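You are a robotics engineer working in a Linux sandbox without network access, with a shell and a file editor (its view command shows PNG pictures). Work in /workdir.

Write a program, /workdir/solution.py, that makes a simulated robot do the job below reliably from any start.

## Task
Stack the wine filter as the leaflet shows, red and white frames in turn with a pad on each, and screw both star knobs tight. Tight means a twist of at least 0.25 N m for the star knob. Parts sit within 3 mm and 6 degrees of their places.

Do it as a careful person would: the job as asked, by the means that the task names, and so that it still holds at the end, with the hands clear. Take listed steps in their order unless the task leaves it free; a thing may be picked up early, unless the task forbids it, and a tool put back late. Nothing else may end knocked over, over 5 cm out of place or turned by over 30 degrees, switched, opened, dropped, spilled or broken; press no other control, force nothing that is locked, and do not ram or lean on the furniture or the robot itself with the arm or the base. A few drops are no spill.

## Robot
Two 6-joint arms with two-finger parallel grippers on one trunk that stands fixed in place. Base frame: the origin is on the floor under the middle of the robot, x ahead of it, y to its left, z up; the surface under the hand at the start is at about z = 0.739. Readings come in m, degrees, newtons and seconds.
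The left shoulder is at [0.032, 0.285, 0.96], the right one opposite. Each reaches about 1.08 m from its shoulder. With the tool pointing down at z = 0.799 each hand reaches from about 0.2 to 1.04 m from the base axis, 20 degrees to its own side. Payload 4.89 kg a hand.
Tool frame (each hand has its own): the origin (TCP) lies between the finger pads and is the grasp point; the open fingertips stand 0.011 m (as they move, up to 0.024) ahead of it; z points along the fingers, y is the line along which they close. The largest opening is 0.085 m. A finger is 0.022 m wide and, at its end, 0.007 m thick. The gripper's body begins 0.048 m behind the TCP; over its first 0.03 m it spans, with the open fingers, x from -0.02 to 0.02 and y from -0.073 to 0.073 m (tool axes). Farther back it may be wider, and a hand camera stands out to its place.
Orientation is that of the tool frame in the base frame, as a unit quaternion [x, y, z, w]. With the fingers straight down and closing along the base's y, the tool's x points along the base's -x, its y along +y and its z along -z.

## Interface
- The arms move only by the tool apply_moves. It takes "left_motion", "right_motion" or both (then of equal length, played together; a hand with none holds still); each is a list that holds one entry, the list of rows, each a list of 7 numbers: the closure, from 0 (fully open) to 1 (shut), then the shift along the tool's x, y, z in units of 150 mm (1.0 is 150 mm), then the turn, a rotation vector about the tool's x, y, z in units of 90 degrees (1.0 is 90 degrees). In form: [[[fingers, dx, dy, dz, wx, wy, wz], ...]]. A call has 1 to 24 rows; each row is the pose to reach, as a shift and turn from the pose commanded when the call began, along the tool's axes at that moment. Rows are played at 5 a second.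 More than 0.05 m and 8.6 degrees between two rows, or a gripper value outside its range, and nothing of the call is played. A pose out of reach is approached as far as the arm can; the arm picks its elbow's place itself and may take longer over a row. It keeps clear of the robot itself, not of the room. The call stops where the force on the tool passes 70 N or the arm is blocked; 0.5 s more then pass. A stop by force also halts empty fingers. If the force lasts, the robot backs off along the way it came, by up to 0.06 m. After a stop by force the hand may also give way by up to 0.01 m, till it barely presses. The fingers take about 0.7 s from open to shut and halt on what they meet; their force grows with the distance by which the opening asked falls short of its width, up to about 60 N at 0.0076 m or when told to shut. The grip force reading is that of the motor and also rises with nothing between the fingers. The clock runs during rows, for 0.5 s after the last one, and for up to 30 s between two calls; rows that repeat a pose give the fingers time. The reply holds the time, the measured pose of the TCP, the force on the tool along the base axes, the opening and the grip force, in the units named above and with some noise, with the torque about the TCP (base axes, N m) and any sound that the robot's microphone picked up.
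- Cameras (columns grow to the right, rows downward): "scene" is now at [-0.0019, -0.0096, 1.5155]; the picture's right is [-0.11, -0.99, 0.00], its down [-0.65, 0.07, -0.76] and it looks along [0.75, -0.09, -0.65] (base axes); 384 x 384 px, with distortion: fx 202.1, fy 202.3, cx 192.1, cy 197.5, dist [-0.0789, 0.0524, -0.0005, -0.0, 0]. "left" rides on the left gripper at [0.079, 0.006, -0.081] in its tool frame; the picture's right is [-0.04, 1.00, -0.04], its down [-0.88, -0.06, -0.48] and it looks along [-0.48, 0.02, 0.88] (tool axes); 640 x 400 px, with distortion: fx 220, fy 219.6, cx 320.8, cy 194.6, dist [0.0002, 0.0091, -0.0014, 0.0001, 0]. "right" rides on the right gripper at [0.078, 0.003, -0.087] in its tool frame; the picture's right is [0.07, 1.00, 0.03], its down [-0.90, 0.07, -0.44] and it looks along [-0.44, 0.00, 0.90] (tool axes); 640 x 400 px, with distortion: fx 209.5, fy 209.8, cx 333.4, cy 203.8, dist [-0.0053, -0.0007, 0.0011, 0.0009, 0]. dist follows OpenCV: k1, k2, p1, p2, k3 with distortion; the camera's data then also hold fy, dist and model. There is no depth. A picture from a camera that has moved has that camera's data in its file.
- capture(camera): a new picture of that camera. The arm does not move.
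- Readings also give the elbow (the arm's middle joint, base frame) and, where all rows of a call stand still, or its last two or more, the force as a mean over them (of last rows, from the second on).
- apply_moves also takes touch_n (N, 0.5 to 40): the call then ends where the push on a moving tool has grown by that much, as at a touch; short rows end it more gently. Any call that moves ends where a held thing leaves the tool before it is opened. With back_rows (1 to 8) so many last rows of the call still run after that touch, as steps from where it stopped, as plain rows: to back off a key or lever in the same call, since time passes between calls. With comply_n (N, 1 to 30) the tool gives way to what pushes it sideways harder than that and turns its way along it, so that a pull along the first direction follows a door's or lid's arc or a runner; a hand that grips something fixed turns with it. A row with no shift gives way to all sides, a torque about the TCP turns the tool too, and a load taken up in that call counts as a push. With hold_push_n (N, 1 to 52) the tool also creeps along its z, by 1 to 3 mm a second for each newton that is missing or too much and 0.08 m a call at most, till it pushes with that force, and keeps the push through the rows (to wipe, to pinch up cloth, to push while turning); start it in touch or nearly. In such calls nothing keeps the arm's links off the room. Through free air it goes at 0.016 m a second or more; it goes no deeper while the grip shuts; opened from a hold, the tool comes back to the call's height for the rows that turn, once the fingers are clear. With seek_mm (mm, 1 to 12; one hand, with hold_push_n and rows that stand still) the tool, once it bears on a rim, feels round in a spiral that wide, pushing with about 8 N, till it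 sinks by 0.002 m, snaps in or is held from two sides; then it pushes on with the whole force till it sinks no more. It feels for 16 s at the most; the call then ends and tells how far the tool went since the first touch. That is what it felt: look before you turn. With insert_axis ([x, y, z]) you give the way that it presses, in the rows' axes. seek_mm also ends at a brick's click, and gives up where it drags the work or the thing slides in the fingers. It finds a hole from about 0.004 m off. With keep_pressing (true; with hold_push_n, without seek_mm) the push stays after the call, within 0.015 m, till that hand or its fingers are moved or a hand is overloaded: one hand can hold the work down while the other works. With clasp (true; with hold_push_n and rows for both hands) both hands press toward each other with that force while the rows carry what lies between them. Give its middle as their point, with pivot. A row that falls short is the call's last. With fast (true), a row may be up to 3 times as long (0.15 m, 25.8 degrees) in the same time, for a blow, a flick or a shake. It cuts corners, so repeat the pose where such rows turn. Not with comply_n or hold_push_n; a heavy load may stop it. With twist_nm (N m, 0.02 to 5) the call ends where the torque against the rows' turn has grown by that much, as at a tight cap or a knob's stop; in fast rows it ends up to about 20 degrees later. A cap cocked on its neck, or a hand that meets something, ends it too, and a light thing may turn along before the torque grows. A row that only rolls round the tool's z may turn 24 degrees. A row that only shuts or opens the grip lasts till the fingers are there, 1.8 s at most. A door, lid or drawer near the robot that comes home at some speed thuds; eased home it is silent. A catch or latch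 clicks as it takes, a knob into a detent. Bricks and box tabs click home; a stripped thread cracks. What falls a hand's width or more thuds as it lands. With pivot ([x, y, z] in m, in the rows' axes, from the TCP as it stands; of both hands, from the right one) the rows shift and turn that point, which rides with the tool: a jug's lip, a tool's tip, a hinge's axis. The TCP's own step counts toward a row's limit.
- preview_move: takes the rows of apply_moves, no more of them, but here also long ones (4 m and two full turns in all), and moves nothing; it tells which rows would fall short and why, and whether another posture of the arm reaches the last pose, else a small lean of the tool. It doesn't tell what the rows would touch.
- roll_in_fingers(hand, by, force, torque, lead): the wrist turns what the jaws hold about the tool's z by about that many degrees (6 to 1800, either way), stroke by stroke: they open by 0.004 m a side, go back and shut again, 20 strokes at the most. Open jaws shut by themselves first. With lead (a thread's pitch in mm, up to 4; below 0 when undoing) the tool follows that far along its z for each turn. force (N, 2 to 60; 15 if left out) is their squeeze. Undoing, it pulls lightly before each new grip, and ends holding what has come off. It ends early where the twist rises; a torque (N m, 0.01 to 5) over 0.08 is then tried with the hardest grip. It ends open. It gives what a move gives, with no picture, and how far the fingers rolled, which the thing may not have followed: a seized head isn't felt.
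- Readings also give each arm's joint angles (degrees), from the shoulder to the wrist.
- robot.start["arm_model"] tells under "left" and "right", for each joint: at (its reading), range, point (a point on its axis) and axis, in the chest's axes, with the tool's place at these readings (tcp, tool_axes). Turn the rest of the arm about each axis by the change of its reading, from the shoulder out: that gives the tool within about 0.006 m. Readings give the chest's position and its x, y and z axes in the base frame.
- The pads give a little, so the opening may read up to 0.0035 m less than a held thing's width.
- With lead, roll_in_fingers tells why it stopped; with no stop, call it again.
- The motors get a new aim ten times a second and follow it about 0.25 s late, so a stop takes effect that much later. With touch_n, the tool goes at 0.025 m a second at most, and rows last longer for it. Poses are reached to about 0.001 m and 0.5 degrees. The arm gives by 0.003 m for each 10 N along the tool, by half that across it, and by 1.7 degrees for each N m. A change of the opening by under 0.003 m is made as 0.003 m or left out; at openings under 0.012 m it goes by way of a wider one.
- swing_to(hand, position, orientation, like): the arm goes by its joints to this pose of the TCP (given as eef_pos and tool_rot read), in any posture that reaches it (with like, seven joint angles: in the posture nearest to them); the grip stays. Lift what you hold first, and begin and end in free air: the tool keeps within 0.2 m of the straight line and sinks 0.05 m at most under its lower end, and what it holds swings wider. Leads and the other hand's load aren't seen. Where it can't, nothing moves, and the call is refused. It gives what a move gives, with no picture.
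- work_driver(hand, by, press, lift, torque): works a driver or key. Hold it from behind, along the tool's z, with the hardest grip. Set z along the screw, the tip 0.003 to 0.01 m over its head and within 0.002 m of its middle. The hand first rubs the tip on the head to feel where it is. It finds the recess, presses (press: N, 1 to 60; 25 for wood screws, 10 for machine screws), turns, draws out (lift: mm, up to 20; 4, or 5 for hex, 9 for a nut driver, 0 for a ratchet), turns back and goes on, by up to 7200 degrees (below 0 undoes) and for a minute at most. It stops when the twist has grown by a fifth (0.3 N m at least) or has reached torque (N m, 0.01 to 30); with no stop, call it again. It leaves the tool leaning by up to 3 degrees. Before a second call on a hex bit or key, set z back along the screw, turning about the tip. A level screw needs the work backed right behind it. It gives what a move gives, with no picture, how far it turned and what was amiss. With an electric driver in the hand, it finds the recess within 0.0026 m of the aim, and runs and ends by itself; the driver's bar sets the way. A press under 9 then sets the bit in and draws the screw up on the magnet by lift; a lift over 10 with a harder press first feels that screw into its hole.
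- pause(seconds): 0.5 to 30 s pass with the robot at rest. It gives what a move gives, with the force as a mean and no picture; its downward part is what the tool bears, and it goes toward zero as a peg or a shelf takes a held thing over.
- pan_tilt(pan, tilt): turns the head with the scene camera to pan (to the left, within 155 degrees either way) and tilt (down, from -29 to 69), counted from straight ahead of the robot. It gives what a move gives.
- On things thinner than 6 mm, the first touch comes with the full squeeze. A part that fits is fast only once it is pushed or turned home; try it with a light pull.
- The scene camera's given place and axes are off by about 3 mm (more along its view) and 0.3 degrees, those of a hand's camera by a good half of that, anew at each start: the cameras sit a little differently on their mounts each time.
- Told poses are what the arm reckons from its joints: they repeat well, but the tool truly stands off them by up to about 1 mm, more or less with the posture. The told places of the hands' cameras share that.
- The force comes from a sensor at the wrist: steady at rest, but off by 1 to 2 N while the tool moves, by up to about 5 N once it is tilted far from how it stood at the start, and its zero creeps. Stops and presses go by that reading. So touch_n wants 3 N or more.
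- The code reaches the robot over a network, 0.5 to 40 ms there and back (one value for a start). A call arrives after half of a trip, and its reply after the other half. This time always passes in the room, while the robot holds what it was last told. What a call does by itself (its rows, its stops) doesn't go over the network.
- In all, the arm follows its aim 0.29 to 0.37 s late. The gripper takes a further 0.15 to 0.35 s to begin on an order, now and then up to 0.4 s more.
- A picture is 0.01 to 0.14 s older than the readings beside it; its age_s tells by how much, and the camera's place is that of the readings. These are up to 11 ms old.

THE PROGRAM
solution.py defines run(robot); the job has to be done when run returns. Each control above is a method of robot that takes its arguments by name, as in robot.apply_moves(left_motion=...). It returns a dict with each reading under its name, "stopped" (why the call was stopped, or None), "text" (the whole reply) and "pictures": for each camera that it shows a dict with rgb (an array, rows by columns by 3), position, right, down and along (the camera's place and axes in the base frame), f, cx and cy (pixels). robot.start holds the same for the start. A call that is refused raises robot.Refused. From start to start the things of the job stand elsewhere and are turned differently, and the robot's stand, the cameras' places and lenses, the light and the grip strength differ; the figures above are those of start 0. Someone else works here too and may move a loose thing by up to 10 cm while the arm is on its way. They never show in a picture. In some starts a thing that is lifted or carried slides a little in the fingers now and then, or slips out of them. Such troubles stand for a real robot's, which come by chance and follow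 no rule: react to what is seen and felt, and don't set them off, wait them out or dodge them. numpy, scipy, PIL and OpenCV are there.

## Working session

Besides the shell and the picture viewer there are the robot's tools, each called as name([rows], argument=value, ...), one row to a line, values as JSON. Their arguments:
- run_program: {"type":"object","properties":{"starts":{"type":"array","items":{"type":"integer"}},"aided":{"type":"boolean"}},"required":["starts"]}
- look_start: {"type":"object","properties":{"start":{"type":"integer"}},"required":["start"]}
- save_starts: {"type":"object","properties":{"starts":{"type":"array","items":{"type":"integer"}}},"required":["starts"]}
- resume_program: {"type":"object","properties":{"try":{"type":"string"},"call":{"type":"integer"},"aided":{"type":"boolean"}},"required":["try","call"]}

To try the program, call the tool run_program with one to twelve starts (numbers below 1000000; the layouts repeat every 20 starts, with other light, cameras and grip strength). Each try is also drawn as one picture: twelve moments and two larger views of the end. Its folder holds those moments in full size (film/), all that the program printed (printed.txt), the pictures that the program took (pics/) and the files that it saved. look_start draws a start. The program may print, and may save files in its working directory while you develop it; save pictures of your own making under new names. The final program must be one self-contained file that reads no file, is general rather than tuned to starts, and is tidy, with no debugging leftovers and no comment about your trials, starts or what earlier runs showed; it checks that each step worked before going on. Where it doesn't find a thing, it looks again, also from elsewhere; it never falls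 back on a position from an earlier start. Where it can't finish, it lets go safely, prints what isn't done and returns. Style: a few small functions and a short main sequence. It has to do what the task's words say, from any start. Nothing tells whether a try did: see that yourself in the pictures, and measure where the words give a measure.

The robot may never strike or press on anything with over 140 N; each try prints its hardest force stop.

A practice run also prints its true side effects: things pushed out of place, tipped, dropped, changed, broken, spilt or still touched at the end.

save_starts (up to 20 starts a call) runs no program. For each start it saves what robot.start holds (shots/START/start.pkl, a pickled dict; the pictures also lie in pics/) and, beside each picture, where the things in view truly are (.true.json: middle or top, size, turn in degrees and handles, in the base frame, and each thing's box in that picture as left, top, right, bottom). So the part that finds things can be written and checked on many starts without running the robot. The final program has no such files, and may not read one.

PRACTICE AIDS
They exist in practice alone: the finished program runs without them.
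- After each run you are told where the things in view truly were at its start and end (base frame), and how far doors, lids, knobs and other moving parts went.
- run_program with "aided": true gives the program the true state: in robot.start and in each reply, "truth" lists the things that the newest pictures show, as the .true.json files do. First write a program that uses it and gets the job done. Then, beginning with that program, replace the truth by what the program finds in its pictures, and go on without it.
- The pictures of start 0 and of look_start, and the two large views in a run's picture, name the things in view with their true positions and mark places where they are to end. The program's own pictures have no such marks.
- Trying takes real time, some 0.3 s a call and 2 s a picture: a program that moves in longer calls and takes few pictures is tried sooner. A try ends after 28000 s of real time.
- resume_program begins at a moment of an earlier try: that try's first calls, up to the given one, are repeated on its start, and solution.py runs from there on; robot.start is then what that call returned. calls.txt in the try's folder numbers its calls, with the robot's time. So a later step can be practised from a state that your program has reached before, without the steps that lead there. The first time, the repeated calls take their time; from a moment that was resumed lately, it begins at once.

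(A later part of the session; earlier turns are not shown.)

```bash
cd /workdir; cut -c1-210 runs/011_start2/printed.txt | head -330
```

```text
   5.1  find_base v0 [641.84  13.83 767.9    0.     0.   -84.12]
  41.6     . l ['calibrate'] TOUCH [ 0.4  0.2 26.2] lag [0.4 0.2 0. ] [-0.2  0.2 -0.2] F [0.2 0.1 0.6] w 0.0
  45.0     . l ['calibrate'] TOUCH [ 0.6  0.3 26.1] lag [ 0.6  0.3 -0.1] [-0.2  0.2 -0.2] F [-0.1  0.   0. ] w 0.0
  50.3   see_base  sup 0.96
  50.3  calibrate v8 left [637.64  16.47 770.5    0.     0.   -84.17] scale 0.9987 [ 1.18 -3.13 -3.41  0.04 -0.01  0.09 -0.07 -1.05 -0.03] [-0.26 -1.4  -0.53  0.01 -0.01 -0.06 -0.    0.08 -0.02] bias [-1.02 -0.
  52.7  read_leaflet v9 ('red', 'white', 'red', 'white')
  95.5  survey v21 ['knob', 'knob', 'knob', 'pad', 'pad', 'pad', 'pad', 'plate', 'red', 'red', 'washer', 'washer', 'white', 'white'] bare 8
  95.5  add> ===== 0 red cpu 13
  98.9   examine v22 red [-374.7 -115.9   -9.4    6.6   -1.5  -80.2] -> [-374.7 -115.8   -9.    -1.9   -6.6   99.7]
  98.9   plan left cost 0 tip [ 0.  0. -9.] lean 6 place None
 105.6      . l ['pick']  [-375.8 -116.1    4.9] lag [0.1 0.5 0. ] [ 0.2 -0.1  0.2] F [0.4 0.1 0.8] w 0.026
 107.6   pick 0.0132 [ 0. -0.  0.]
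 109.7      . l ['thread_on']  [-375.5 -117.   150.6] lag [ 0.4 -0.4  0.6] [ 0.2 -0.  -0.3] F [ 0.   0.  -0.8] w 0.0132
 113.3      . l ['thread_on']  [  0.5  -0.8 120.9] lag [ 0.5 -0.8  0.6] [ 0.  -0.2  0. ] F [-0.  -0.2 -0.5] w 0.0132
 113.3    see_held v23 [ 0.26 -0.41 -0.81 -0.55 -0.29  0.12] at [  0.76  -1.16 106.09] yaw 0.13 tilt 0.5
 115.7      . l ['thread_on']  [ -0.4   0.6 112.1] lag [-0.2  0.3  0.5] [ 0.2 -0.3  0.1] F [ 0.1  0.2 -1. ] w 0.0132
 118.3      . l ['thread_on']  [ -0.5   0.5 103.7] lag [-0.3  0.2  0.1] [ 0.1 -0.2  0.1] F [-0.6 -0.  -0.8] w 0.0132
 118.3    see_held v24 [ 0.05 -0.15  0.11  0.07 -0.06 -0.  ] at [-0.26  0.15 88.99] yaw 0.12 tilt 0.3
 129.3      . l ['lower']  [-0.6  0.7 26.2] lag [-0.4  0.5  0.1] [ 0.1 -0.2  0.1] F [-0.1 -0.3 -0.7] w 0.0132
 136.4     see_base [-0.    0.24 -0.07] sup 0.96
 136.4    see_fitted v25 [-0.46  0.   -0.34 -0.68  0.11  0.06]
 136.4  add> ===== 1 pad cpu 17
 138.7   examine v26 pad [-206.6  -43.8   -4.1   -0.2   -0.    78.8] -> [-207.   -43.8   -4.2    0.3    0.1   78.8]
 138.7   plan left cost 0 tip [56.  0. -6.] lean 0 place None
 145.8      . l ['pick']  [-195.9   11.1   12.4] lag [ 0.2  0.2 -0. ] [-0.1  0.   0.1] F [-0.3  0.   0.3] w 0.0396
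 147.8   pick 0.0265 [ 0.  0. -0.]
 149.9      . l ['thread_on']  [-195.7   10.7  150.1] lag [ 0.4 -0.3  0.1] [-0.1  0.   0.1] F [-0.   0.7 -0.2] w 0.0265
 153.7      . l ['thread_on']  [-55.8  -0.5 115.1] lag [ 0.1 -0.5 -0.1] [ 0.  -0.  -0.2] F [0.4 0.1 0.2] w 0.0265
 153.7    see_held v27 [ 0.64  0.13  0.05  0.13  0.1  -0.28] at [-0.54 -0.78 98.65] yaw -0.45 tilt 0.2
 155.8      . l ['thread_on']  [-54.8  -0.4 106. ] lag [ 0.4 -0.2  0.3] [0.1 0.1 0.1] F [-0.4  0.   0.4] w 0.0265
 158.4      . l ['thread_on']  [-55.8  -0.3  97.5] lag [-0.6 -0.1 -0.2] [-0.   0.2  0.1] F [-0.2  0.1  0.5] w 0.0265
 158.4    see_held v28 [ 0.01  0.14 -0.07 -0.03  0.04 -0.08] at [-0.56 -0.18 80.9 ] yaw 0.04 tilt 0.2
 168.3      . l ['lower']  [-54.8   0.3  35.8] lag [0.5 0.5 1.4] [-0.1  0.1  0.1] F [ 0.3 -0.3  3.4] w 0.0265
 175.5     see_base [-0.29  0.04  0.02] sup 0.94
 175.5    see_fitted v29 [ 0.27 -0.21 -0.04 -0.11  0.18  0.06]
 175.5  add> ===== 2 white cpu 21
 182.6   examine v30 white [ 399.5 -110.4  -11.5    5.7    5.    82.4] -> [ 399.3 -110.7  -10.7   -4.9    5.7  -97.4]
 182.6   plan right cost 81 tip [ 0.  0. -9.] lean 7 place [ -79.5 -210.4  -15.3    0.     0.     0. ]
 188.9      . r ['pick']  [ 401.3 -110.6    3.3] lag [0.4 0.3 0.1] [-0.1  0.2 -0.1] F [-0.   0.5  0. ] w 0.026
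 190.9   pick 0.0132 [ 0. -0. -0.]
 192.5    STOP stopped in row 6 (right hand): the held thing left the tool; the commanded pose is now the measured one
white frame: it left the fingers
 201.0     see_base [-2.18 -0.21  0.02] sup 0.85
 201.0    see_fitted v31 [  2.43  -0.23 -11.48  -0.13   0.15   0.06]
 208.1   examine v32 white [ 401.4 -110.6  -10.7   -4.9    5.7  -97.4] -> [ 398.1 -108.7  -10.4   -5.6    6.   -95. ]
 208.1   plan right cost 81 tip [ 0.  0. -9.] lean 7 place [ -77.4 -210.1  -15.3    0.     0.     0. ]
 214.6      . r ['pick']  [ 400.4 -109.     3.8] lag [ 0.5 -0.2  0.3] [ 0.  -0.1 -0.1] F [-0.1 -0.2  0.2] w 0.0265
white frame: the grasp missed
 227.4     see_base [ 0.23  0.23 -0.03] sup 0.92
 227.4    see_fitted v33 [  2.4   -0.11 -11.6   -0.28  -0.04   0.09]
 234.7   examine v34 white [ 398.  -108.6  -10.4   -5.6    6.   -95. ] -> None
 237.1   examine v35 white [454.3 -48.2 -15.8  -0.    0.1  78.7] -> [454.6 -48.  -15.7   0.1   0.3  78.8]
 237.1   plan right cost 80 tip [ 0.  0. -9.] lean 0 place [ -77.5 -210.4  -15.3   -0.    -0.  -179.9]
 243.5      . r ['pick']  [454.8 -48.4  -1.7] lag [ 0.1 -0.4  0. ] [-0.2  0.   0.1] F [-0.8  0.2  0.2] w 0.0256
 245.6   pick 0.0132 [ 0. -0. -0.]
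 255.9      . r ['put_down'] TOUCH [ -77.9 -210.2   -1.9] lag [-0.4  0.1 -0. ] [-0.   0.  -0.1] F [-0.6 -0.  -0.1] w 0.0132
 267.6   examine v36 white [ -77.5 -210.4  -15.3   -0.    -0.  -179.9] -> [ -78.8 -210.9  -15.4   -0.2   -0.1  179.9]
 267.6   plan left cost 3 tip [ 0.  0. -9.] lean 0 place None
 276.2      . l ['pick']  [ -78.8 -210.4   -1.4] lag [-0.   0.6 -0. ] [ 0.1 -0.1 -0. ] F [-0.6 -0.2  0.3] w 0.0265
 278.5   pick 0.0132 [-0. -0.  0.]
 280.5      . l ['thread_on']  [ -79.3 -211.2  150.7] lag [-0.5 -0.3  0.7] [ 0.1 -0.1 -0. ] F [ 0.4  0.7 -0.5] w 0.0132
 282.8      . l ['thread_on']  [ -0.2  -0.3 120.6] lag [-0.2 -0.3  0.3] [ 0.  -0.2 -0.1] F [-0.   0.5 -0.4] w 0.0132
 282.8    see_held v37 [ 0.01  0.46 -0.22  0.32  0.2   0.01] at [ -0.21  -0.71 106.38] yaw -0.08 tilt 0.3
 285.2      . l ['thread_on']  [  0.3   0.9 110.9] lag [ 0.3  0.5 -0.1] [-0.2  0.1 -0.1] F [ 0.1 -0.3 -0.3] w 0.0132
 287.0      . l ['thread_on'] TOUCH [  0.2   1.2 109.5] lag [0.1 0.8 0.1] [-0.2  0.1 -0.1] F [0.1 0.3 0.1] w 0.0132
 287.0    see_held v38 [-0.03  0.19  0.05 -0.03  0.02  0.04] at [ 0.16  0.57 95.33] yaw -0.04 tilt 0.3
 289.1      . l ['thread_on']  [  0.1   0.7 113.9] lag [ 0.   0.3 -0.6] [-0.2  0.1 -0.1] F [ 0.1  0.5 -0.3] w 0.0132
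 289.1    see_held v39 [ 0.03 -0.36  0.33  0.01 -0.07  0.01] at [  0.09   0.43 100.06] yaw -0.04 tilt 0.2
 291.1      . l ['thread_on']  [ -0.7   1.1 110.4] lag [-0.3  0.4 -0.2] [-0.2  0.1  0.1] F [ 0.2 -0.1 -0.4] w 0.0132
 292.5      . l ['thread_on'] TOUCH [ -0.6   1.2 109.3] lag [-0.2  0.5  0. ] [-0.2  0.1 -0. ] F [-0.  -0.1  0.8] w 0.0132
 292.5    see_held v40 [-0.14  0.27 -0.03 -0.01  0.08 -0.01] at [-0.43  0.63 95.43] yaw -0.05 tilt 0.3
 294.8      . l ['thread_on']  [ -0.5   1.  113.9] lag [-0.1  0.4 -0.2] [-0.2  0.1 -0. ] F [-0.1 -0.3 -1. ] w 0.0132
 294.8    see_held v41 [ 0.59  0.1  -0.07  0.03 -0.07  0.01] at [-0.92  0.42 99.96] yaw -0.04 tilt 0.2
 296.9      . l ['thread_on']  [  1.5   0.7 110.8] lag [0.2 0.2 0.1] [-0.2  0.1 -0. ] F [-0.4 -0.1 -1.3] w 0.0132
 299.5      . l ['thread_on']  [  1.7   0.6 102.5] lag [ 0.4  0.1 -0.2] [-0.2  0.1 -0. ] F [-0.  -0.2  0.1] w 0.0132
 299.5    see_held v42 [-0.31 -0.32 -0.09 -0.03 -0.01  0.01] at [ 1.56  0.32 88.46] yaw -0.03 tilt 0.2
 309.3      . l ['lower']  [ 1.6  0.9 40.7] lag [0.3 0.4 0.1] [-0.2  0.1 -0. ] F [-0.1 -0.1 -0.2] w 0.0132
 316.4     see_base [-0.1  -0.01  0.03] sup 0.94
 316.4    see_fitted v43 [ 1.72  0.48 -0.11  0.04  0.14 -0.07]
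 316.4  add> ===== 3 pad cpu 34
 318.7   examine v44 pad [211.5 -47.   -4.8   0.2   0.2  84.2] -> [212.6 -47.4  -4.1  -0.1   0.  -96. ]
 318.7   plan left cost 2 tip [-56.   0.  -6.] lean 0 place None
 325.5      . l ['pick']  [218.8   8.6  12.4] lag [0.4 0.4 0.1] [-0.2 -0.   0. ] F [-0.1  0.2  0.3] w 0.04
 327.7   pick 0.0267 [ 0. -0. -0.]
 329.8      . l ['thread_on']  [218.5   8.8 150.4] lag [0.1 0.6 0.4] [-0.1 -0.   0. ] F [-0.2  0.   0.1] w 0.0267
 333.4      . l ['thread_on']  [-56.2   0.1 115.7] lag [-0.2  0.1  0.5] [ 0.2 -0.3 -0.1] F [-0.3  0.   0. ] w 0.0267
 333.4    see_held v45 [-0.1  -0.87 -0.18 -0.42  0.   -0.55] at [-0.36 -0.81 98.88] yaw -0.66 tilt 0.2
 335.5      . l ['thread_on']  [-56.1  -0.  106.8] lag [-0.2 -0.2  0.9] [ 0.2  0.2 -0.2] F [-0.3  0.4  0.5] w 0.0267
 337.3      . l ['thread_on'] TOUCH [-55.9   0.2 104.5] lag [-0.1  0.  -0. ] [ 0.1  0.1 -0.2] F [-0.2  0.1  0.9] w 0.0267
 337.3    see_held v46 [-0.2   0.2  -0.06  0.09 -0.09  0.03] at [-0.34  0.04 87.62] yaw -0.15 tilt 0.1
 339.2      . l ['thread_on']  [-55.9   0.2 109.4] lag [-0.1 -0.1  0. ] [ 0.2  0.2 -0.2] F [ 0.   0.1 -0.2] w 0.0267
 339.2    see_held v47 [ 0.03 -0.02 -0.24  0.08  0.01  0.02] at [-0.35 -0.1  92.2 ] yaw -0.13 tilt 0.1
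 340.9      . l ['thread_on']  [-55.    0.2 106.1] lag [ 0.2  0.5 -0.1] [ 0.1  0.  -0.1] F [-0.5  0.3  0.1] w 0.0267
 342.7      . l ['thread_on'] TOUCH [-54.2  -0.5 103.6] lag [ 1.  -0.2  0. ] [ 0.1  0.  -0.1] F [0.9 0.2 0. ] w 0.0267
 342.7    see_held v48 [-0.07  0.27  0.4  -0.   -0.02  0.  ] at [ 1.32 -0.51 86.8 ] yaw -0.13 tilt 0.1
 344.6      . l ['thread_on']  [-55.2  -0.3 109.3] lag [ 0.  -0.  -0.4] [ 0.1  0.  -0.1] F [-0.2 -0.2 -0.2] w 0.0267
 344.6    see_held v49 [-0.03 -0.13 -0.   -0.02  0.01  0.03] at [ 0.3  -0.44 92.5 ] yaw -0.09 tilt 0.1
 346.4      . l ['thread_on']  [-56.4   0.2 106.4] lag [-0.1  0.1  0.5] [ 0.1  0.  -0.1] F [ 0.1  0.4 -0.1] w 0.0267
 348.1      . l ['thread_on'] TOUCH [-56.2   0.2 104.4] lag [ 0.1  0.1 -0.1] [ 0.1 -0.  -0.1] F [ 0.2 -0.   0.5] w 0.0267
 348.1    see_held v50 [ 0.19  0.12 -0.04 -0.07 -0.02 -0.01] at [-0.53  0.21 87.65] yaw -0.10 tilt 0.0
 350.0      . l ['thread_on']  [-56.2   0.1 109.3] lag [ 0.1 -0.  -0.1] [ 0.1  0.  -0.1] F [-0.5 -0.2 -0.5] w 0.0267
 350.0    see_held v51 [ 0.11 -0.04  0.16  0.06  0.01  0.01] at [-0.46  0.05 92.62] yaw -0.09 tilt 0.1
 351.7      . l ['thread_on']  [-55.1   0.9 105.8] lag [-0.1  0.3  0.1] [ 0.1  0.  -0.1] F [-0.1 -0.1 -0.1] w 0.0265
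 353.3      . l ['thread_on'] TOUCH [-54.3   0.8 103.6] lag [ 0.7  0.2 -0. ] [ 0.1 -0.  -0.1] F [ 0.6 -0.4  0.1] w 0.0265
 353.3    see_held v52 [-0.42  0.26 -0.13 -0.04 -0.03  0.02] at [ 1.12  1.04 86.88] yaw -0.07 tilt 0.0
 355.2      . l ['thread_on']  [-55.    0.8 109.1] lag [ 0.   0.2 -0.1] [ 0.1  0.  -0.1] F [-0.6 -0.2 -0.4] w 0.0265
 355.2    see_held v53 [ 0.44 -0.01 -0.05  0.09  0.02 -0.01] at [ 0.83  0.97 92.24] yaw -0.08 tilt 0.1
 357.2      . l ['thread_on']  [-56.2  -1.2 106.4] lag [-0.1  0.2  0.5] [ 0.1 -0.  -0.1] F [-0.4  0.2  0. ] w 0.0265
 359.0      . l ['thread_on'] TOUCH [-56.1  -1.1 104.7] lag [-0.   0.3  0.1] [ 0.  -0.1 -0.1] F [-0.5  0.1  0.5] w 0.0265
 359.0    see_held v54 [ 0.08 -0.19 -0.33 -0.14 -0.06  0.06] at [-0.16 -1.1  87.59] yaw -0.03 tilt 0.0
 361.0      . l ['thread_on']  [-55.8  -1.2 109.2] lag [ 0.3  0.3 -0.2] [ 0.1 -0.  -0.1] F [-0.   0.6  0.3] w 0.0265
 361.0    see_held v55 [-0.39  0.17  0.54  0.08  0.05 -0.02] at [-0.27 -0.98 92.55] yaw -0.05 tilt 0.1
 363.0      . l ['thread_on']  [-55.6   1.  105.3] lag [ 0.7  0.1 -0.4] [ 0.1  0.  -0. ] F [-0.5  0.3  0.2] w 0.0265
 364.4      . l ['thread_on'] TOUCH [-55.6   1.1 104.6] lag [ 0.6  0.2 -0.1] [ 0. -0. -0.] F [-0.3  0.1  0.7] w 0.0265
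 364.4    see_held v56 [ 0.1  -0.33 -0.49  0.03 -0.02  0.01] at [-0.01  1.01 87.54] yaw -0.04 tilt 0.1
 366.4      . l ['thread_on']  [-55.9   0.8 108.6] lag [ 0.4 -0.  -0.6] [ 0.1  0.  -0. ] F [-0.6  0.5  0. ] w 0.0265
 366.4    see_held v57 [ 0.11  0.39  0.01  0.05 -0.02  0.  ] at [-0.16  1.11 91.46] yaw -0.04 tilt 0.1
 368.2      . l ['thread_on']  [-53.9  -1.3 106.2] lag [ 0.4 -0.6 -0.1] [ 0.1 -0.  -0. ] F [-0.   0.6 -0.2] w 0.0265
 370.8      . l ['thread_on']  [-54.1  -0.9  97.6] lag [ 0.2 -0.3 -0.7] [ 0.1 -0.  -0. ] F [-0.4  0.3 -0.2] w 0.0265
 370.8    see_held v58 [ 0.   -0.06  0.5  -0.08  0.    0.06] at [ 1.57 -0.74 80.96] yaw 0.02 tilt 0.1
 380.0      . l ['lower']  [-54.2  -0.7  49.7] lag [ 0.1 -0.1  0.1] [ 0.1 -0.2 -0. ] F [-0.1 -0.1  2.5] w 0.0265
 386.9     see_base [-0.08 -0.07 -0.01] sup 0.96
 386.9    see_fitted v59 [ 1.61 -0.78 -0.44 -0.15  0.02  0.05]
 386.9  add> ===== 4 red cpu 48
 389.9   examine v60 red [-340.6  154.9   -6.1   -0.2    0.2   -4.9] -> [-340.5  154.8   -6.2    0.1    0.1   -4.9]
 389.9   plan left cost 4 tip [ 0.  0. -9.] lean 0 place None
 397.9      . l ['pick']  [-340.3  154.8    7.5] lag [ 0.1  0.1 -0.3] [-0.1 -0.2  0.3] F [0.1 0.3 0.1] w 0.026
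 399.9   pick 0.0132 [ 0. -0. -0.]
 402.0      . l ['thread_on']  [-340.5  154.5  150.3] lag [ 0.  -0.2  0.3] [-0.1 -0.1  0.3] F [-0.2  0.6 -1.5] w 0.0132
 408.1      . l ['thread_on']  [  0.7  -0.4 119.9] lag [ 0.7 -0.4 -0.4] [ 0.  -0.2  0.4] F [-0.1  0.  -0.6] w 0.0132
 408.1    see_held v61 [ 0.06  0.3   0.11 -0.34  0.1   0.04] at [  0.61  -0.65 106.01] yaw 0.43 tilt 0.5
 410.4      . l ['thread_on']  [ -0.3   0.3 110.4] lag [-0.4 -0.1 -0.3] [-0.   0.1 -0.1] F [ 0.2  0.2 -1.1] w 0.0132
 412.0      . l ['thread_on'] TOUCH [ -0.4   0.5 109. ] lag [-0.4  0.1 -0.1] [-0.2  0.  -0.1] F [-0.1  0.1  0.3] w 0.0132
 412.0    see_held v62 [-0.13  0.04  0.06 -0.08 -0.11  0.12] at [-0.26  0.07 95.17] yaw -0.02 tilt 0.1
 414.4      . l ['thread_on']  [ -0.1   0.4 114. ] lag [-0.1  0.  -0.2] [-0.   0.1 -0.1] F [-0.4  0.  -1. ] w 0.0132
 414.4    see_held v63 [ 0.11  0.01  0.19  0.05  0.1  -0.02] at [ -0.13  -0.06 100.36] yaw -0.04 tilt 0.0
 416.3      . l ['thread_on']  [ -0.2   1.5 110.6] lag [0.1 0.6 0.2] [ 0.  0. -0.] F [-0.1  0.6 -0.9] w 0.0132
 417.8      . l ['thread_on'] TOUCH [ -0.    1.5 108.8] lag [ 0.3  0.6 -0. ] [-0.2  0.  -0. ] F [-0.2 -0.3  0.1] w 0.0132
 417.8    see_held v64 [ 0.03  0.05 -0.15 -0.01 -0.11  0.02] at [-0.1   0.99 95.01] yaw -0.02 tilt 0.1
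 420.0      . l ['thread_on']  [ -0.1   1.6 113.9] lag [ 0.2  0.7 -0. ] [ 0.  0. -0.] F [-0.1 -0.3 -1.3] w 0.0132
 420.0    see_held v65 [-0.13  0.2   0.15  0.01  0.15  0.  ] at [ -0.1    0.89 100.27] yaw -0.02 tilt 0.0
 421.8      . l ['thread_on']  [  0.9   1.2 110.5] lag [0.1 0.6 0.1] [-0.  0. -0.] F [-0.1  0.1 -0.4] w 0.0132
 424.5      . l ['thread_on']  [  1.1   1.3 102.5] lag [0.3 0.6 0.1] [-0.  0. -0.] F [ 0.2  0.2 -0.5] w 0.0132
 424.5    see_held v66 [-0.31 -0.24 -0.13  0.06 -0.04 -0.02] at [ 1.49  0.81 88.74] yaw -0.04 tilt 0.1
 433.2      . l ['lower']  [ 1.6  1.3 55.2] lag [ 0.7  0.7 -0.3] [-0.   0.   0.1] F [ 0.9  0.3 -0.8] w 0.0132
 440.5     see_base [ 0.14  0.05 -0.02] sup 1.00
 440.5    see_fitted v67 [ 1.44  0.49 -0.42 -0.27 -0.05 -0.12]
 440.5  add> ===== 5 pad cpu 56
 442.8   examine v68 pad [-204.5  107.    -4.    -0.    -0.1  -84.6] -> [-204.3  107.3   -3.9   -0.2    0.1  -84.6]
 442.8   plan left cost 1 tip [-56.   0.  -6.] lean 0 place None
 448.9      . l ['pick']  [-210.   163.7   13.1] lag [-0.5  0.7  0.6] [0.2 0.  0.1] F [-1.1 -0.1 -0.2] w 0.0392
 451.0   pick 0.0265 [ 0.  0. -0.]
 453.0      . l ['thread_on']  [-209.2  163.   150.3] lag [0.3 0.1 0.3] [ 0.2 -0.4  0.1] F [-0.5  0.2 -0.6] w 0.0265
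 456.6      . l ['thread_on']  [-55.9  -0.3 115. ] lag [-0.  -0.3 -0.2] [ 0.2 -0.3 -0.2] F [-0.   0.5 -0.3] w 0.0265
 456.6    see_held v69 [-0.2   0.37 -0.9  -0.   -0.4   0.39] at [-0.26  0.04 97.46] yaw 0.23 tilt 0.4
 458.7      . l ['thread_on']  [-55.9  -0.1 106.6] lag [-0.3 -0.1 -0.4] [-0.2 -0.4 -0.1] F [-0.   0.7 -0.7] w 0.0265
< truncated lines 157-180 >
...87 -0.95 92.78] yaw -0.23 tilt 0.4
 484.3      . l ['thread_on']  [-56.3   1.2 107.3] lag [0.3 0.4 0.3] [-0.3 -0.4 -0.2] F [-0.1  0.2 -0.3] w 0.0265
 486.1      . l ['thread_on'] TOUCH [-56.4   1.  105.2] lag [0.2 0.2 0.1] [-0.2 -0.4 -0.2] F [-0.2 -0.1  0.2] w 0.0265
 486.1    see_held v80 [-0.23 -0.05  0.11  0.01  0.01 -0.03] at [-0.68  1.16 87.79] yaw -0.26 tilt 0.4
 487.8      . l ['thread_on']  [-56.6   0.9 110.6] lag [-0.   0.1  0.1] [-0.2 -0.4 -0.2] F [0.1 0.5 0. ] w 0.0265
 487.8    see_held v81 [ 0.07 -0.26  0.2  -0.    0.02  0.01] at [-0.82  0.82 93.4 ] yaw -0.24 tilt 0.4
 489.6      . l ['thread_on']  [-54.6  -0.7 106.9] lag [-0.3 -0.3  0.3] [-0.3 -0.4 -0.2] F [-0.5 -0.  -0.4] w 0.0265
 492.3      . l ['thread_on']  [-54.2  -0.3  98.8] lag [0.1 0.1 0.2] [ 0.3  0.2 -0.1] F [-0.3  0.4 -0.1] w 0.0265
 492.3    see_held v82 [-0.1  -0.1  -0.59  0.12 -0.09 -0.11] at [ 1.3  -0.51 80.51] yaw -0.19 tilt 0.2
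 499.6      . l ['lower']  [-53.2  -0.   67.7] lag [1.1 0.4 2.9] [-0.7 -0.1 -0.1] F [3.  0.6 4.6] w 0.0265
 501.9     . l ['add']  [-53.2  -0.1  67.5] lag [1.1 0.3 2.7] [-0.8 -0.1 -0.1] F [-0.1  0.4 -0.6] w 0.0364
 507.0     see_base [-0.01 -0.2  -0.  ] sup 0.94
 507.0    see_fitted v83 [ 2.65 -0.61 -0.63 -0.37  0.09 -0.01]
 507.0  add> ===== 6 white cpu 68
 514.8   examine v84 white [398.8 102.7  -9.8   7.6   1.5 158.6] -> [398.7 103.   -9.5   7.3   2.1 158.6]
 514.8   plan right cost 84 tip [ 0.  0. -9.] lean 5 place [ -77.4 -210.2  -15.3   -0.    -0.  -179.9]
 522.5      . r ['pick']  [400.1 103.2   4.6] lag [0.1 0.1 0.2] [ 0.2 -0.2  0. ] F [-0.4 -0.1 -0.2] w 0.026
 524.5   pick 0.0132 [ 0. -0. -0.]
 534.4      . r ['put_down'] TOUCH [ -77.8 -210.    -1. ] lag [-0.4  0.1 -0. ] [-0.2  0.  -0.2] F [-1.2  0.  -0.2] w 0.0132
 546.2   examine v85 white [ -77.4 -210.2  -15.3   -0.    -0.  -179.9] -> [ -78.1 -210.8  -15.2   -0.    -0.1    0.2]
 546.2   plan left cost 3 tip [ 0.  0. -9.] lean 0 place None
 554.3      . l ['pick']  [ -78.2 -210.2   -1.7] lag [-0.   0.6 -0.5] [ 0.1 -0.1  0. ] F [ 0.   0.4 -0.2] w 0.0267
 556.4   pick 0.0132 [-0. -0. -0.]
 558.4      . l ['thread_on']  [ -78.8 -210.8  149.7] lag [-0.6 -0.1 -0.3] [0.1 0.2 0. ] F [-0.4  0.1 -1.2] w 0.0132
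 560.5      . l ['thread_on']  [ -0.4   1.  120. ] lag [-0.4  1.  -0.3] [-0.1  0.1  0.2] F [ 0.   0.4 -1.1] w 0.0132
 560.5    see_held v86 [ 0.26 -0.48  0.2  -0.35 -0.23 -0.  ] at [ -0.16   0.47 106.2 ] yaw 0.25 tilt 0.5
 562.6      . l ['thread_on']  [ -0.4   0.8 110.7] lag [-0.2  0.4  0.1] [-0.3 -0.1 -0.2] F [ 0.1  0.5 -1.1] w 0.0132
 564.2      . l ['thread_on'] TOUCH [ -0.4   0.5 109.1] lag [-0.2  0.1  0.1] [-0.2 -0.1 -0.2] F [0.2 0.8 0.1] w 0.0132
 564.2    see_held v87 [ 0.05  0.13 -0.02  0.04 -0.07 -0.03] at [-0.1   0.21 95.28] yaw -0.27 tilt 0.3
 566.2      . l ['thread_on']  [ -0.3   0.4 113.7] lag [-0.1 -0.  -0.4] [-0.3  0.1 -0.2] F [-0.1  0.2 -1.5] w 0.0132
 566.2    see_held v88 [ 0.03  0.04 -0.07  0.1   0.05  0.  ] at [ 0.06  0.1  99.81] yaw -0.27 tilt 0.3
 568.0      . l ['thread_on']  [ -0.3   0.4 110.7] lag [-0.4  0.5  0. ] [-0.3 -0.1 -0.3] F [ 0.   0.  -1.3] w 0.0132
 569.7      . l ['thread_on'] TOUCH [ -0.1   0.5 109. ] lag [-0.2  0.7 -0.1] [-0.2 -0.1 -0.3] F [ 0.1  0.2 -0.5] w 0.0132
 569.7    see_held v89 [-0.16 -0.21  0.1   0.02  0.03  0.01] at [ 0.09  0.09 95.21] yaw -0.26 tilt 0.3
 571.7      . l ['thread_on']  [ -0.1   0.3 113.8] lag [-0.2  0.5 -0.4] [-0.3 -0.2 -0.3] F [ 0.1  0.3 -1.3] w 0.0132
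 571.7    see_held v90 [ 0.18  0.29 -0.07 -0.1   0.    0.01] at [ 0.27  0.2  99.93] yaw -0.25 tilt 0.3
 573.5      . l ['thread_on']  [ -1.2   0.5 110.6] lag [-0.   0.3 -0. ] [-0.3  0.  -0.3] F [ 0.2  0.6 -0.8] w 0.0132
 575.2      . l ['thread_on'] TOUCH [ -1.3   0.6 109. ] lag [-0.1  0.3 -0. ] [-0.2 -0.1 -0.3] F [ 0.3  0.6 -0.2] w 0.0132
 575.2    see_held v91 [-0.03 -0.08  0.09  0.07 -0.   -0.02] at [-0.96  0.32 95.22] yaw -0.27 tilt 0.3
 577.2      . l ['thread_on']  [ -1.2   0.6 113.4] lag [-0.   0.4 -0.7] [-0.3  0.  -0.3] F [-0.2  0.  -1.2] w 0.0132
 577.2    see_held v92 [-0.12 -0.36  0.21  0.04  0.01  0.  ] at [-0.96  0.04 99.83] yaw -0.27 tilt 0.3
 579.3      . l ['thread_on']  [  0.1   1.3 110.1] lag [-0.6  0.1 -0.3] [-0.3 -0.1 -0.3] F [-0.3 -0.4 -1.2] w 0.0132
 581.0      . l ['thread_on'] TOUCH [  0.6   1.4 107.8] lag [-0.1  0.1  0.1] [-0.4 -0.2 -0.2] F [ 1.  -0.9 -2.2] w 0.0132
 581.0    see_held v93 [ 0.25  0.05 -0.06 -0.09 -0.01 -0.02] at [ 1.09  0.83 94.17] yaw -0.20 tilt 0.4
 582.9      . l ['thread_on']  [  0.4   1.7 115.1] lag [-0.2  0.4  1.2] [-0.3 -0.3 -0.3] F [-0.4  0.  -1.1] w 0.0132
 582.9    see_held v94 [-0.15 -0.04 -0.05 -0.02  0.03 -0.  ] at [  0.75   1.13 101.42] yaw -0.28 tilt 0.3
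 585.1      . l ['thread_on']  [ -0.7  -0.6 111.1] lag [-0.2 -0.   0.6] [-0.3  0.  -0.3] F [-0.2  0.6 -1. ] w 0.0132
 586.9      . l ['thread_on'] TOUCH [ -1.   -0.7 109.2] lag [-0.6 -0.1  0.1] [-0.2 -0.1 -0.3] F [-0.1  0.3  0.1] w 0.0132
 586.9    see_held v95 [ 0.31  0.09 -0.18  0.07 -0.01  0.03] at [-0.4  -1.17 95.34] yaw -0.26 tilt 0.2
 588.8      . l ['thread_on']  [ -0.8  -0.5 113.7] lag [-0.3  0.1 -0.3] [-0.3 -0.2 -0.3] F [-0.3  0.3 -1.3] w 0.0132
 588.8    see_held v96 [-0.2  -0.07  0.38 -0.1   0.02 -0.03] at [ -0.36  -1.04 100.22] yaw -0.28 tilt 0.3
 590.8      . l ['thread_on']  [ -1.5   1.8 110.2] lag [-0.4  0.1 -0.1] [-0.3  0.  -0.3] F [ 0.1  0.4 -1.2] w 0.0132
 592.3      . l ['thread_on'] TOUCH [ -1.5   1.9 108.9] lag [-0.4  0.2 -0. ] [-0.3  0.  -0.3] F [ 0.1  0.5 -0.1] w 0.0132
 592.3    see_held v97 [-0.13  0.13 -0.1   0.2   0.07  0.01] at [-1.16  1.43 95.32] yaw -0.28 tilt 0.2
 594.4      . l ['thread_on']  [ -1.3   1.8 113.4] lag [-0.2  0.2 -0.4] [-0.3  0.  -0.3] F [-0.1  0.2 -1.1] w 0.0132
 594.4    see_held v98 [-0.19  0.04 -0.23 -0.07 -0.04 -0.  ] at [-1.14  1.46 99.58] yaw -0.28 tilt 0.3
 596.3      . l ['thread_on']  [  0.6   0.5 111. ] lag [-0.8  0.4  0.4] [-0.2 -0.1 -0.3] F [-0.1  0.2 -1. ] w 0.0132
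 599.0      . l ['thread_on']  [  0.8   0.4 103. ] lag [-0.6  0.4  0.4] [-0.2 -0.1 -0.3] F [-0.2  0.  -0.8] w 0.0132
 599.0    see_held v99 [ 0.11 -0.04  0.22  0.06 -0.01  0.02] at [ 1.03  0.   89.41] yaw -0.26 tilt 0.3
 606.9      . l ['lower']  [ 0.9  0.2 70.7] lag [-0.5  0.2  0.2] [-0.2 -0.3 -0.3] F [-0.4 -0.1 -1. ] w 0.0132
 613.8     see_base [-0.23  0.32  0.07] sup 0.90
 613.8    see_fitted v100 [ 1.61 -0.22 -0.85 -0.27 -0.19  0.04]
 613.8  add> ===== 7 pad cpu 83
 622.1   examine v101 pad [213.5 105.8  -4.2  -0.4   0.1 -69.1] -> [214.2 105.5  -4.9  -0.1  -0.1 -69.2]
 622.1   plan left cost 6 tip [56.  0. -6.] lean 0 place None
 638.1      . l ['pick']  [234.3  53.5  11.6] lag [ 0.2  0.3 -0.1] [-0.   0.1 -0.1] F [ 0.   0.3 -0.2] w 0.0396
 640.1   pick 0.0265 [-0.  0.  0.]
 642.2      . l ['thread_on']  [220.2  41.2 150.2] lag [-0.1 -0.4  0.2] [-0.   0.1 -0.1] F [-0.1  0.4 -0.4] w 0.0265
 650.5      . l ['thread_on']  [-56.4  -0.8 115.3] lag [-0.4 -0.8  0.1] [-0.1 -0.1  0. ] F [-0.3  0.  -0.1] w 0.0265
 650.5    see_held v102 [-0.76 -0.17  0.22  0.31  0.17  0.28] at [ 0.37 -0.55 99.11] yaw 0.29 tilt 0.3
 652.6      . l ['thread_on']  [-56.2   0.2 105.5] lag [ 0.5  0.2 -0.1] [-0.3  0.2  0.3] F [-0.2  0.  -0.5] w 0.0265
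 654.3      . l ['thread_on'] TOUCH [-55.8   0.4 103.3] lag [0.8 0.4 0.1] [-0.3  0.2  0.3] F [-0.  -0.4  0.6] w 0.0265
 654.3    see_held v103 [-0.05 -0.01  0.42  0.04  0.   -0.01] at [ 0.94  0.61 87.53] yaw 0.29 tilt 0.4
 656.1      . l ['thread_on']  [-56.6   0.3 109.3] lag [0.1 0.2 0.2] [-0.4  0.3  0.3] F [-0.4  0.1 -0.4] w 0.0265
 656.1    see_held v104 [ 0.23 -0.31 -0.47 -0.09 -0.04 -0.01] at [ 0.02  0.76 93.14] yaw 0.28 tilt 0.4
 657.7      . l ['thread_on']  [-56.5   0.6 106.3] lag [0.4 0.4 0.7] [-0.2  0.2  0.3] F [ 0.   0.  -0.3] w 0.0265
 659.5      . l ['thread_on'] TOUCH [-56.7   0.6 103.8] lag [0.2 0.4 0. ] [-0.2  0.2  0.3] F [-0.1  0.1  0.3] w 0.0265
 659.5    see_held v105 [-0.41  0.13  0.46  0.06  0.05 -0.04] at [ 0.23  0.98 88.02] yaw 0.24 tilt 0.4
 661.3      . l ['thread_on']  [-56.8   0.3 109. ] lag [ 0.1  0.1 -0.1] [-0.3  0.2  0.3] F [ 0.2 -0.  -0.1] w 0.0265
 661.3    see_held v106 [ 0.1  -0.01  0.03 -0.08 -0.05  0.01] at [ 0.12  0.66 93.33] yaw 0.25 tilt 0.4
 663.1      . l ['thread_on']  [-55.5  -0.3 105.3] lag [ 0.4 -0.1  0.2] [-0.2  0.1  0.3] F [ 0.3  0.3 -0.4] w 0.0265
 665.8      . l ['thread_on']  [-55.4  -0.4  97.5] lag [ 0.5 -0.1  0.4] [-0.2  0.1  0.3] F [-0.3  0.6 -0.1] w 0.0265
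 665.8    see_held v107 [ 0.17  0.02 -0.17  0.06  0.13 -0.  ] at [ 1.28  0.02 81.59] yaw 0.25 tilt 0.4
 668.4      . l ['lower']  [-55.5  -0.4  81.4] lag [ 0.4 -0.2  1.4] [-0.2  0.1  0.3] F [-0.6  0.2  2.5] w 0.0265
 675.4     see_base [ 0.18 -0.19 -0.03] sup 0.92
 675.4    see_fitted v108 [ 1.29 -0.34  4.58 -0.35 -0.18  0.28]
 682.4      . l ['seated'] TOUCH [ 3.3  0.3 89. ] lag [0.1 0.3 0.1] [-0.2 -0.1  0.2] F [0.4 0.8 0.8] w 0.0
 687.3     see_base [-0.17  0.17 -0.07] sup 0.94
 687.3    see_fitted v109 [ 1.52 -0.28  4.34 -0.4   0.15  0.34]
 694.4      . l ['seated'] TOUCH [-2.6 -0.1 89. ] lag [ 0.1 -0.1 -0.1] [-0.2 -0.2 -0. ] F [-0.1  0.2  1. ] w 0.0
 699.3     see_base [-0.07 -0.44  0.02] sup 0.96
 699.3    see_fitted v110 [ 1.91 -0.08 -0.78 -0.34  0.06  0.13]
 699.3  add> ===== 8 plate cpu 89
 701.1   examine v111 plate [  26.6  123.8   -9.1   -0.6    0.1 -138.5] -> [ 24.8 124.3 -10.4   1.   -0.6  41.4]
 701.1   plan left cost 3 tip [0. 0. 3.] lean 1 place None
 708.0      . l ['pick']  [ 24.9 124.8  15.7] lag [0.1 1.1 0.1] [ 0.1 -0.4  0.2] F [-0.2  0.9 -0.2] w 0.0244
 710.0   pick 0.0112 [-0.  0. -0.]
 712.1      . l ['thread_on']  [ 24.8 124.  149.9] lag [ 0.1  0.3 -0.1] [0.1 0.2 0.2] F [-0.5  0.4 -2.4] w 0.0112
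 714.3      . l ['thread_on']  [  0.    0.2 128. ] lag [ 0.   0.2 -0.5] [-0.2 -0.  -0.1] F [-0.   0.5 -2. ] w 0.0112
 714.3    see_held v112 [ 0.43 -0.14  0.35  0.01  0.77  0.02] at [  0.58   0.05 102.35] yaw -0.11 tilt 0.5
 716.1      . l ['thread_on']  [ -0.9   0.6 118.6] lag [-0.1  0.5 -0. ] [ 0.1  0.1 -0. ] F [-0.6  0.5 -2.2] w 0.0112
 717.6      . l ['thread_on'] TOUCH [ -1.    0.6 116.9] lag [-0.2  0.5 -0.1] [ 0.1  0.1 -0. ] F [-0.1  0.4 -2.2] w 0.0112
 717.6    see_held v113 [-0.11  0.38  0.08 -0.22 -0.04 -0.06] at [-0.39  0.78 91.33] yaw -0.06 tilt 0.4
 719.1      . l ['thread_on']  [  0.1   0.5 121.9] lag [ 0.9  0.4 -0.2] [ 0.1  0.1 -0. ] F [-0.1  0.2 -2.7] w 0.0112
 719.1    see_held v114 [-0.07 -0.42 -0.31  0.09 -0.04 -0.03] at [ 0.63  0.25 96.02] yaw -0.09 tilt 0.3
 720.5      . l ['thread_on']  [  0.1   0.7 118.7] lag [ 0.3  1.  -0.2] [-0.   0.3 -0.1] F [ 0.6  0.  -2.4] w 0.0112
 722.1      . l ['thread_on'] TOUCH [ -0.2   0.2 116.9] lag [ 0.   0.5 -0.1] [-0.   0.3 -0.1] F [ 0.1 -0.  -2.5] w 0.0112
 722.1    see_held v115 [ 0.09  0.36  0.21 -0.03 -0.02  0.05] at [ 0.49  0.33 91.23] yaw -0.04 tilt 0.3
 723.7      . l ['thread_on']  [ -0.    0.2 121.8] lag [ 0.1  0.5 -0.6] [-0.   0.3 -0.1] F [ 0.   0.1 -2.7] w 0.0112
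 723.7    see_held v116 [-0.23 -0.03  0.06  0.07 -0.04 -0.03] at [ 0.36  0.29 96.2 ] yaw -0.07 tilt 0.2
 725.0      . l ['thread_on']  [ -1.1   0.4 118.4] lag [ 0.1  0.5 -0.2] [-0.1  0.2 -0.1] F [-0.1  0.3 -2.1] w 0.0112
 726.6      . l ['thread_on'] TOUCH [ -1.1   0.5 117.1] lag [0.1 0.6 0.1] [-0.1  0.2 -0.1] F [ 0.4  0.7 -2. ] w 0.0112
 726.6    see_held v117 [ 0.29 -0.06 -0.25 -0.21 -0.    0.02] at [-0.42  0.54 91.24] yaw -0.05 tilt 0.4
 728.2      . l ['thread_on']  [ -1.1   0.4 122. ] lag [ 0.1  0.5 -0.1] [-0.1  0.2 -0.1] F [ 0.4  0.1 -2.4] w 0.0112
 728.2    see_held v118 [-0.08  0.01  0.14  0.06  0.04  0.03] at [-0.51  0.46 96.28] yaw -0.02 tilt 0.4
 729.5      . l ['thread_on']  [  1.3   0.3 118.4] lag [ 1.1 -0.1 -0.3] [-0.1 -0.2 -0. ] F [-0.4  0.4 -2.2] w 0.0112
 732.1      . l ['thread_on']  [  1.3   0.5 110.5] lag [ 1.1  0.1 -0.2] [-0.  -0.2 -0. ] F [ 0.3  0.7 -1.9] w 0.0112
 732.1    see_held v119 [ 0.04 -0.03  0.19 -0.08 -0.2  -0.06] at [ 1.96  0.74 84.98] yaw -0.08 tilt 0.3
 734.5      . l ['lower']  [ 1.4  0.5 94.4] lag [1.2 0.  0.6] [ 0.1 -0.2 -0. ] F [ 0.2  0.4 -0.1] w 0.0112
 739.2     see_base [0.09 0.23 0.02] sup 0.88
 739.2    see_fitted v120 [ 1.45  0.28 -0.4   0.45  0.27 -0.1 ]
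 739.2  add> ===== 9 washer cpu 94
 746.4   examine v123 washer [-126.6   38.8   -7.5    0.     0.    -0. ] -> [-127.1   38.3   -8.7    0.     0.    -0. ]
 746.4   plan left cost 1 tip [ 0.  0. -5.] lean 0 place None
 752.8      . l ['pick']  [-126.6   38.3    9.9] lag [ 0.4 -0.   0.6] [-0.1 -0.1 -0. ] F [ 0.1  0.1 -0.3] w 0.0351
 755.3   pick 0.022 [ 0. -0. -0.]
 757.3      . l ['thread_on']  [-126.8   38.2  150.3] lag [ 0.2 -0.1  0.3] [-0.1 -0.1 -0. ] F [-0.4  0.6 -0.9] w 0.022
 759.5      . l ['thread_on']  [ 52.3   0.3 115. ] lag [ 0.3  0.3 -0.3] [ 0.1  0.  -0. ] F [0.1 0.2 0. ] w 0.022
 759.5    see_held v124 [ 0.02  3.25 -3.22  0.51 -0.23 -0.  ] at [52.24  3.56 93.78] yaw -0.04 tilt 0.5
 761.2      . l ['thread_on']  [ 51.9  -2.9 108.9] lag [-0.1  0.2 -0.1] [-0.1 -0.2 -0. ] F [-0.5  0.2 -0.2] w 0.022
 763.8      . l ['thread_on'] TOUCH [ 52.   -3.  103.6] lag [ 0.   0.1 -0.1] [-0.1 -0.1 -0. ] F [-0.2  0.1  0.4] w 0.0209
 763.8    see_held v125 [-0.17  0.76 -0.81  1.27  0.13 -0.  ] at [51.84  0.87 81.54] yaw -0.03 tilt 1.3
 765.4      . l ['lower'] TOUCH [ 52.1  -2.9 103.2] lag [0.1 0.2 0. ] [-0.1 -0.1 -0. ] F [-0.5  0.4  0.3] w 0.0211
 768.6      . l ['lower'] TOUCH [ 52.4  -2.3 101.1] lag [0.  0.3 0.1] [-0.1 -0.1 -0. ] F [-0.1  0.7 -0.9] w 0.0209
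 771.9    STOP stopped in row 13 (left hand): the held thing left the tool; the commanded pose is now the measured one
washer: it left the fingers
 775.5     see_base [0.02 0.14 0.01] sup 0.94
 775.5    see_fitted v126 None
 781.2   examine v129 washer [123.5  37.   -7.5   0.    0.   -0. ] -> [124.4  37.2  -8.2   0.    0.   -0. ]
 781.2   plan left cost 2 tip [ 0.  0. -5.] lean 0 place None
 787.2      . l ['pick']  [124.4  37.1   9.9] lag [-0.  -0.1  0.1] [-0.1 -0.  -0. ] F [-0.1 -0.1  0.3] w 0.0351
 789.1   pick 0.0224 [ 0. -0. -0.]
 791.1      . l ['thread_on']  [124.1  37.2 150.3] lag [-0.3  0.   0.3] [-0.1 -0.1 -0. ] F [-0.8  0.4 -0.7] w 0.0224
 792.8      . l ['thread_on']  [ 51.5   0.2 115.4] lag [-0.4  0.2  0.1] [-0.1 -0.  -0. ] F [0.1 0.4 0. ] w 0.0224
 792.8    see_held v130 [ 0.18  1.51 -0.68 -1.75 -0.06  0.  ] at [51.77  1.74 96.72] yaw -0.04 tilt 1.8
 794.6      . l ['thread_on']  [ 51.7  -2.  106.6] lag [-0.   0.1  0.2] [ 0.2 -0.1 -0. ] F [-0.6  0.1  0. ] w 0.0224
 796.7      . l ['thread_on'] TOUCH [ 52.1  -2.1 103.5] lag [ 0.3 -0.1  0. ] [ 0.2  0.  -0. ] F [-0.3  0.7  0.4] w 0.0224
 796.7    see_held v131 [-0.27  0.47 -0.57  0.76 -0.52  0.  ] at [51.94  0.41 84.31] yaw -0.05 tilt 0.8
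 798.3      . l ['thread_on']  [ 51.7  -2.4 109.9] lag [-0.1 -0.3 -0. ] [ 0.2  0.  -0. ] F [ 0.   0.3 -0.5] w 0.0224
 798.3    see_held v132 [ 0.35  0.65 -0.5   0.7  -0.06 -0.  ] at [51.86  0.8  90.21] yaw -0.05 tilt 1.5
 799.6      . l ['thread_on']  [ 52.9  -3.1 107.7] lag [0.6 0.  0.1] [ 0.3  0.  -0. ] F [ 0.   0.4 -0.4] w 0.0224
```

```bash
cd /workdir; ls runs/011_start2 | grep -v '^v' ; ls runs/011_start2/film; df -h /workdir | tail -1; nproc
```

```text
calls.txt
film
film.png
pics
printed.txt
solution.py
00_0s.png
01_38s.png
02_64s.png
03_102s.png
04_148s.png
05_215s.png
06_273s.png
07_380s.png
08_527s.png
09_687s.png
10_764s.png
11_889s.png
/dev/vda        252G  2.1G   80G   3% /
2
```

```bash
cd /workdir; cut -c1-170 runs/011_start2/printed.txt | tail -n +331 | grep -v "see_held" | tail -32
```

```text
 801.5      . l ['thread_on'] TOUCH [ 52.7  -3.1 103.5] lag [ 0.4  0.  -0.1] [ 0.3  0.  -0. ] F [-0.2  0.3  0.7] w 0.0224
 803.0      . l ['thread_on']  [ 52.7  -3.1 111.4] lag [0.4 0.  0.3] [ 0.3 -0.1 -0. ] F [ 0.1  0.5 -0.2] w 0.0224
 804.4      . l ['thread_on']  [ 50.8  -2.6 108.4] lag [-0.2  0.4 -0.4] [ 0.1  0.1 -0. ] F [-0.1  0.  -0.7] w 0.0224
 806.6      . l ['thread_on'] TOUCH [ 51.1  -2.8 103.5] lag [0.2 0.2 0. ] [ 0.1  0.1 -0. ] F [-0.2  0.3 -0.1] w 0.0224
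 808.9    STOP stopped in row 4 (left hand): the held thing left the tool; the commanded pose is now the measured one
washer: it left the fingers
 811.9     see_base [-0.12 -0.04 -0.05] sup 0.92
 811.9    see_fitted v136 [0. 0. 0. 0. 0. 0.]
 811.9  add> ===== 10 washer cpu 101
 847.3   survey v148 ['knob', 'knob', 'knob', 'knob', 'knob', 'knob', 'knob', 'knob', 'knob'] bare 8
 868.6      . l ['survey']  [  0.7 167.8 177.8] lag [ 0.7 -2.2 -2.2] [ 0.1  0.1 -0.3] F [-0.  -0.2 -0.7] w 0.0853
 884.9   survey v160 ['knob', 'knob', 'knob', 'knob', 'knob', 'knob', 'knob', 'knob', 'knob'] bare 8
Stopped: no loose washer is to be seen. Not done: washer, star knob, star knob
```

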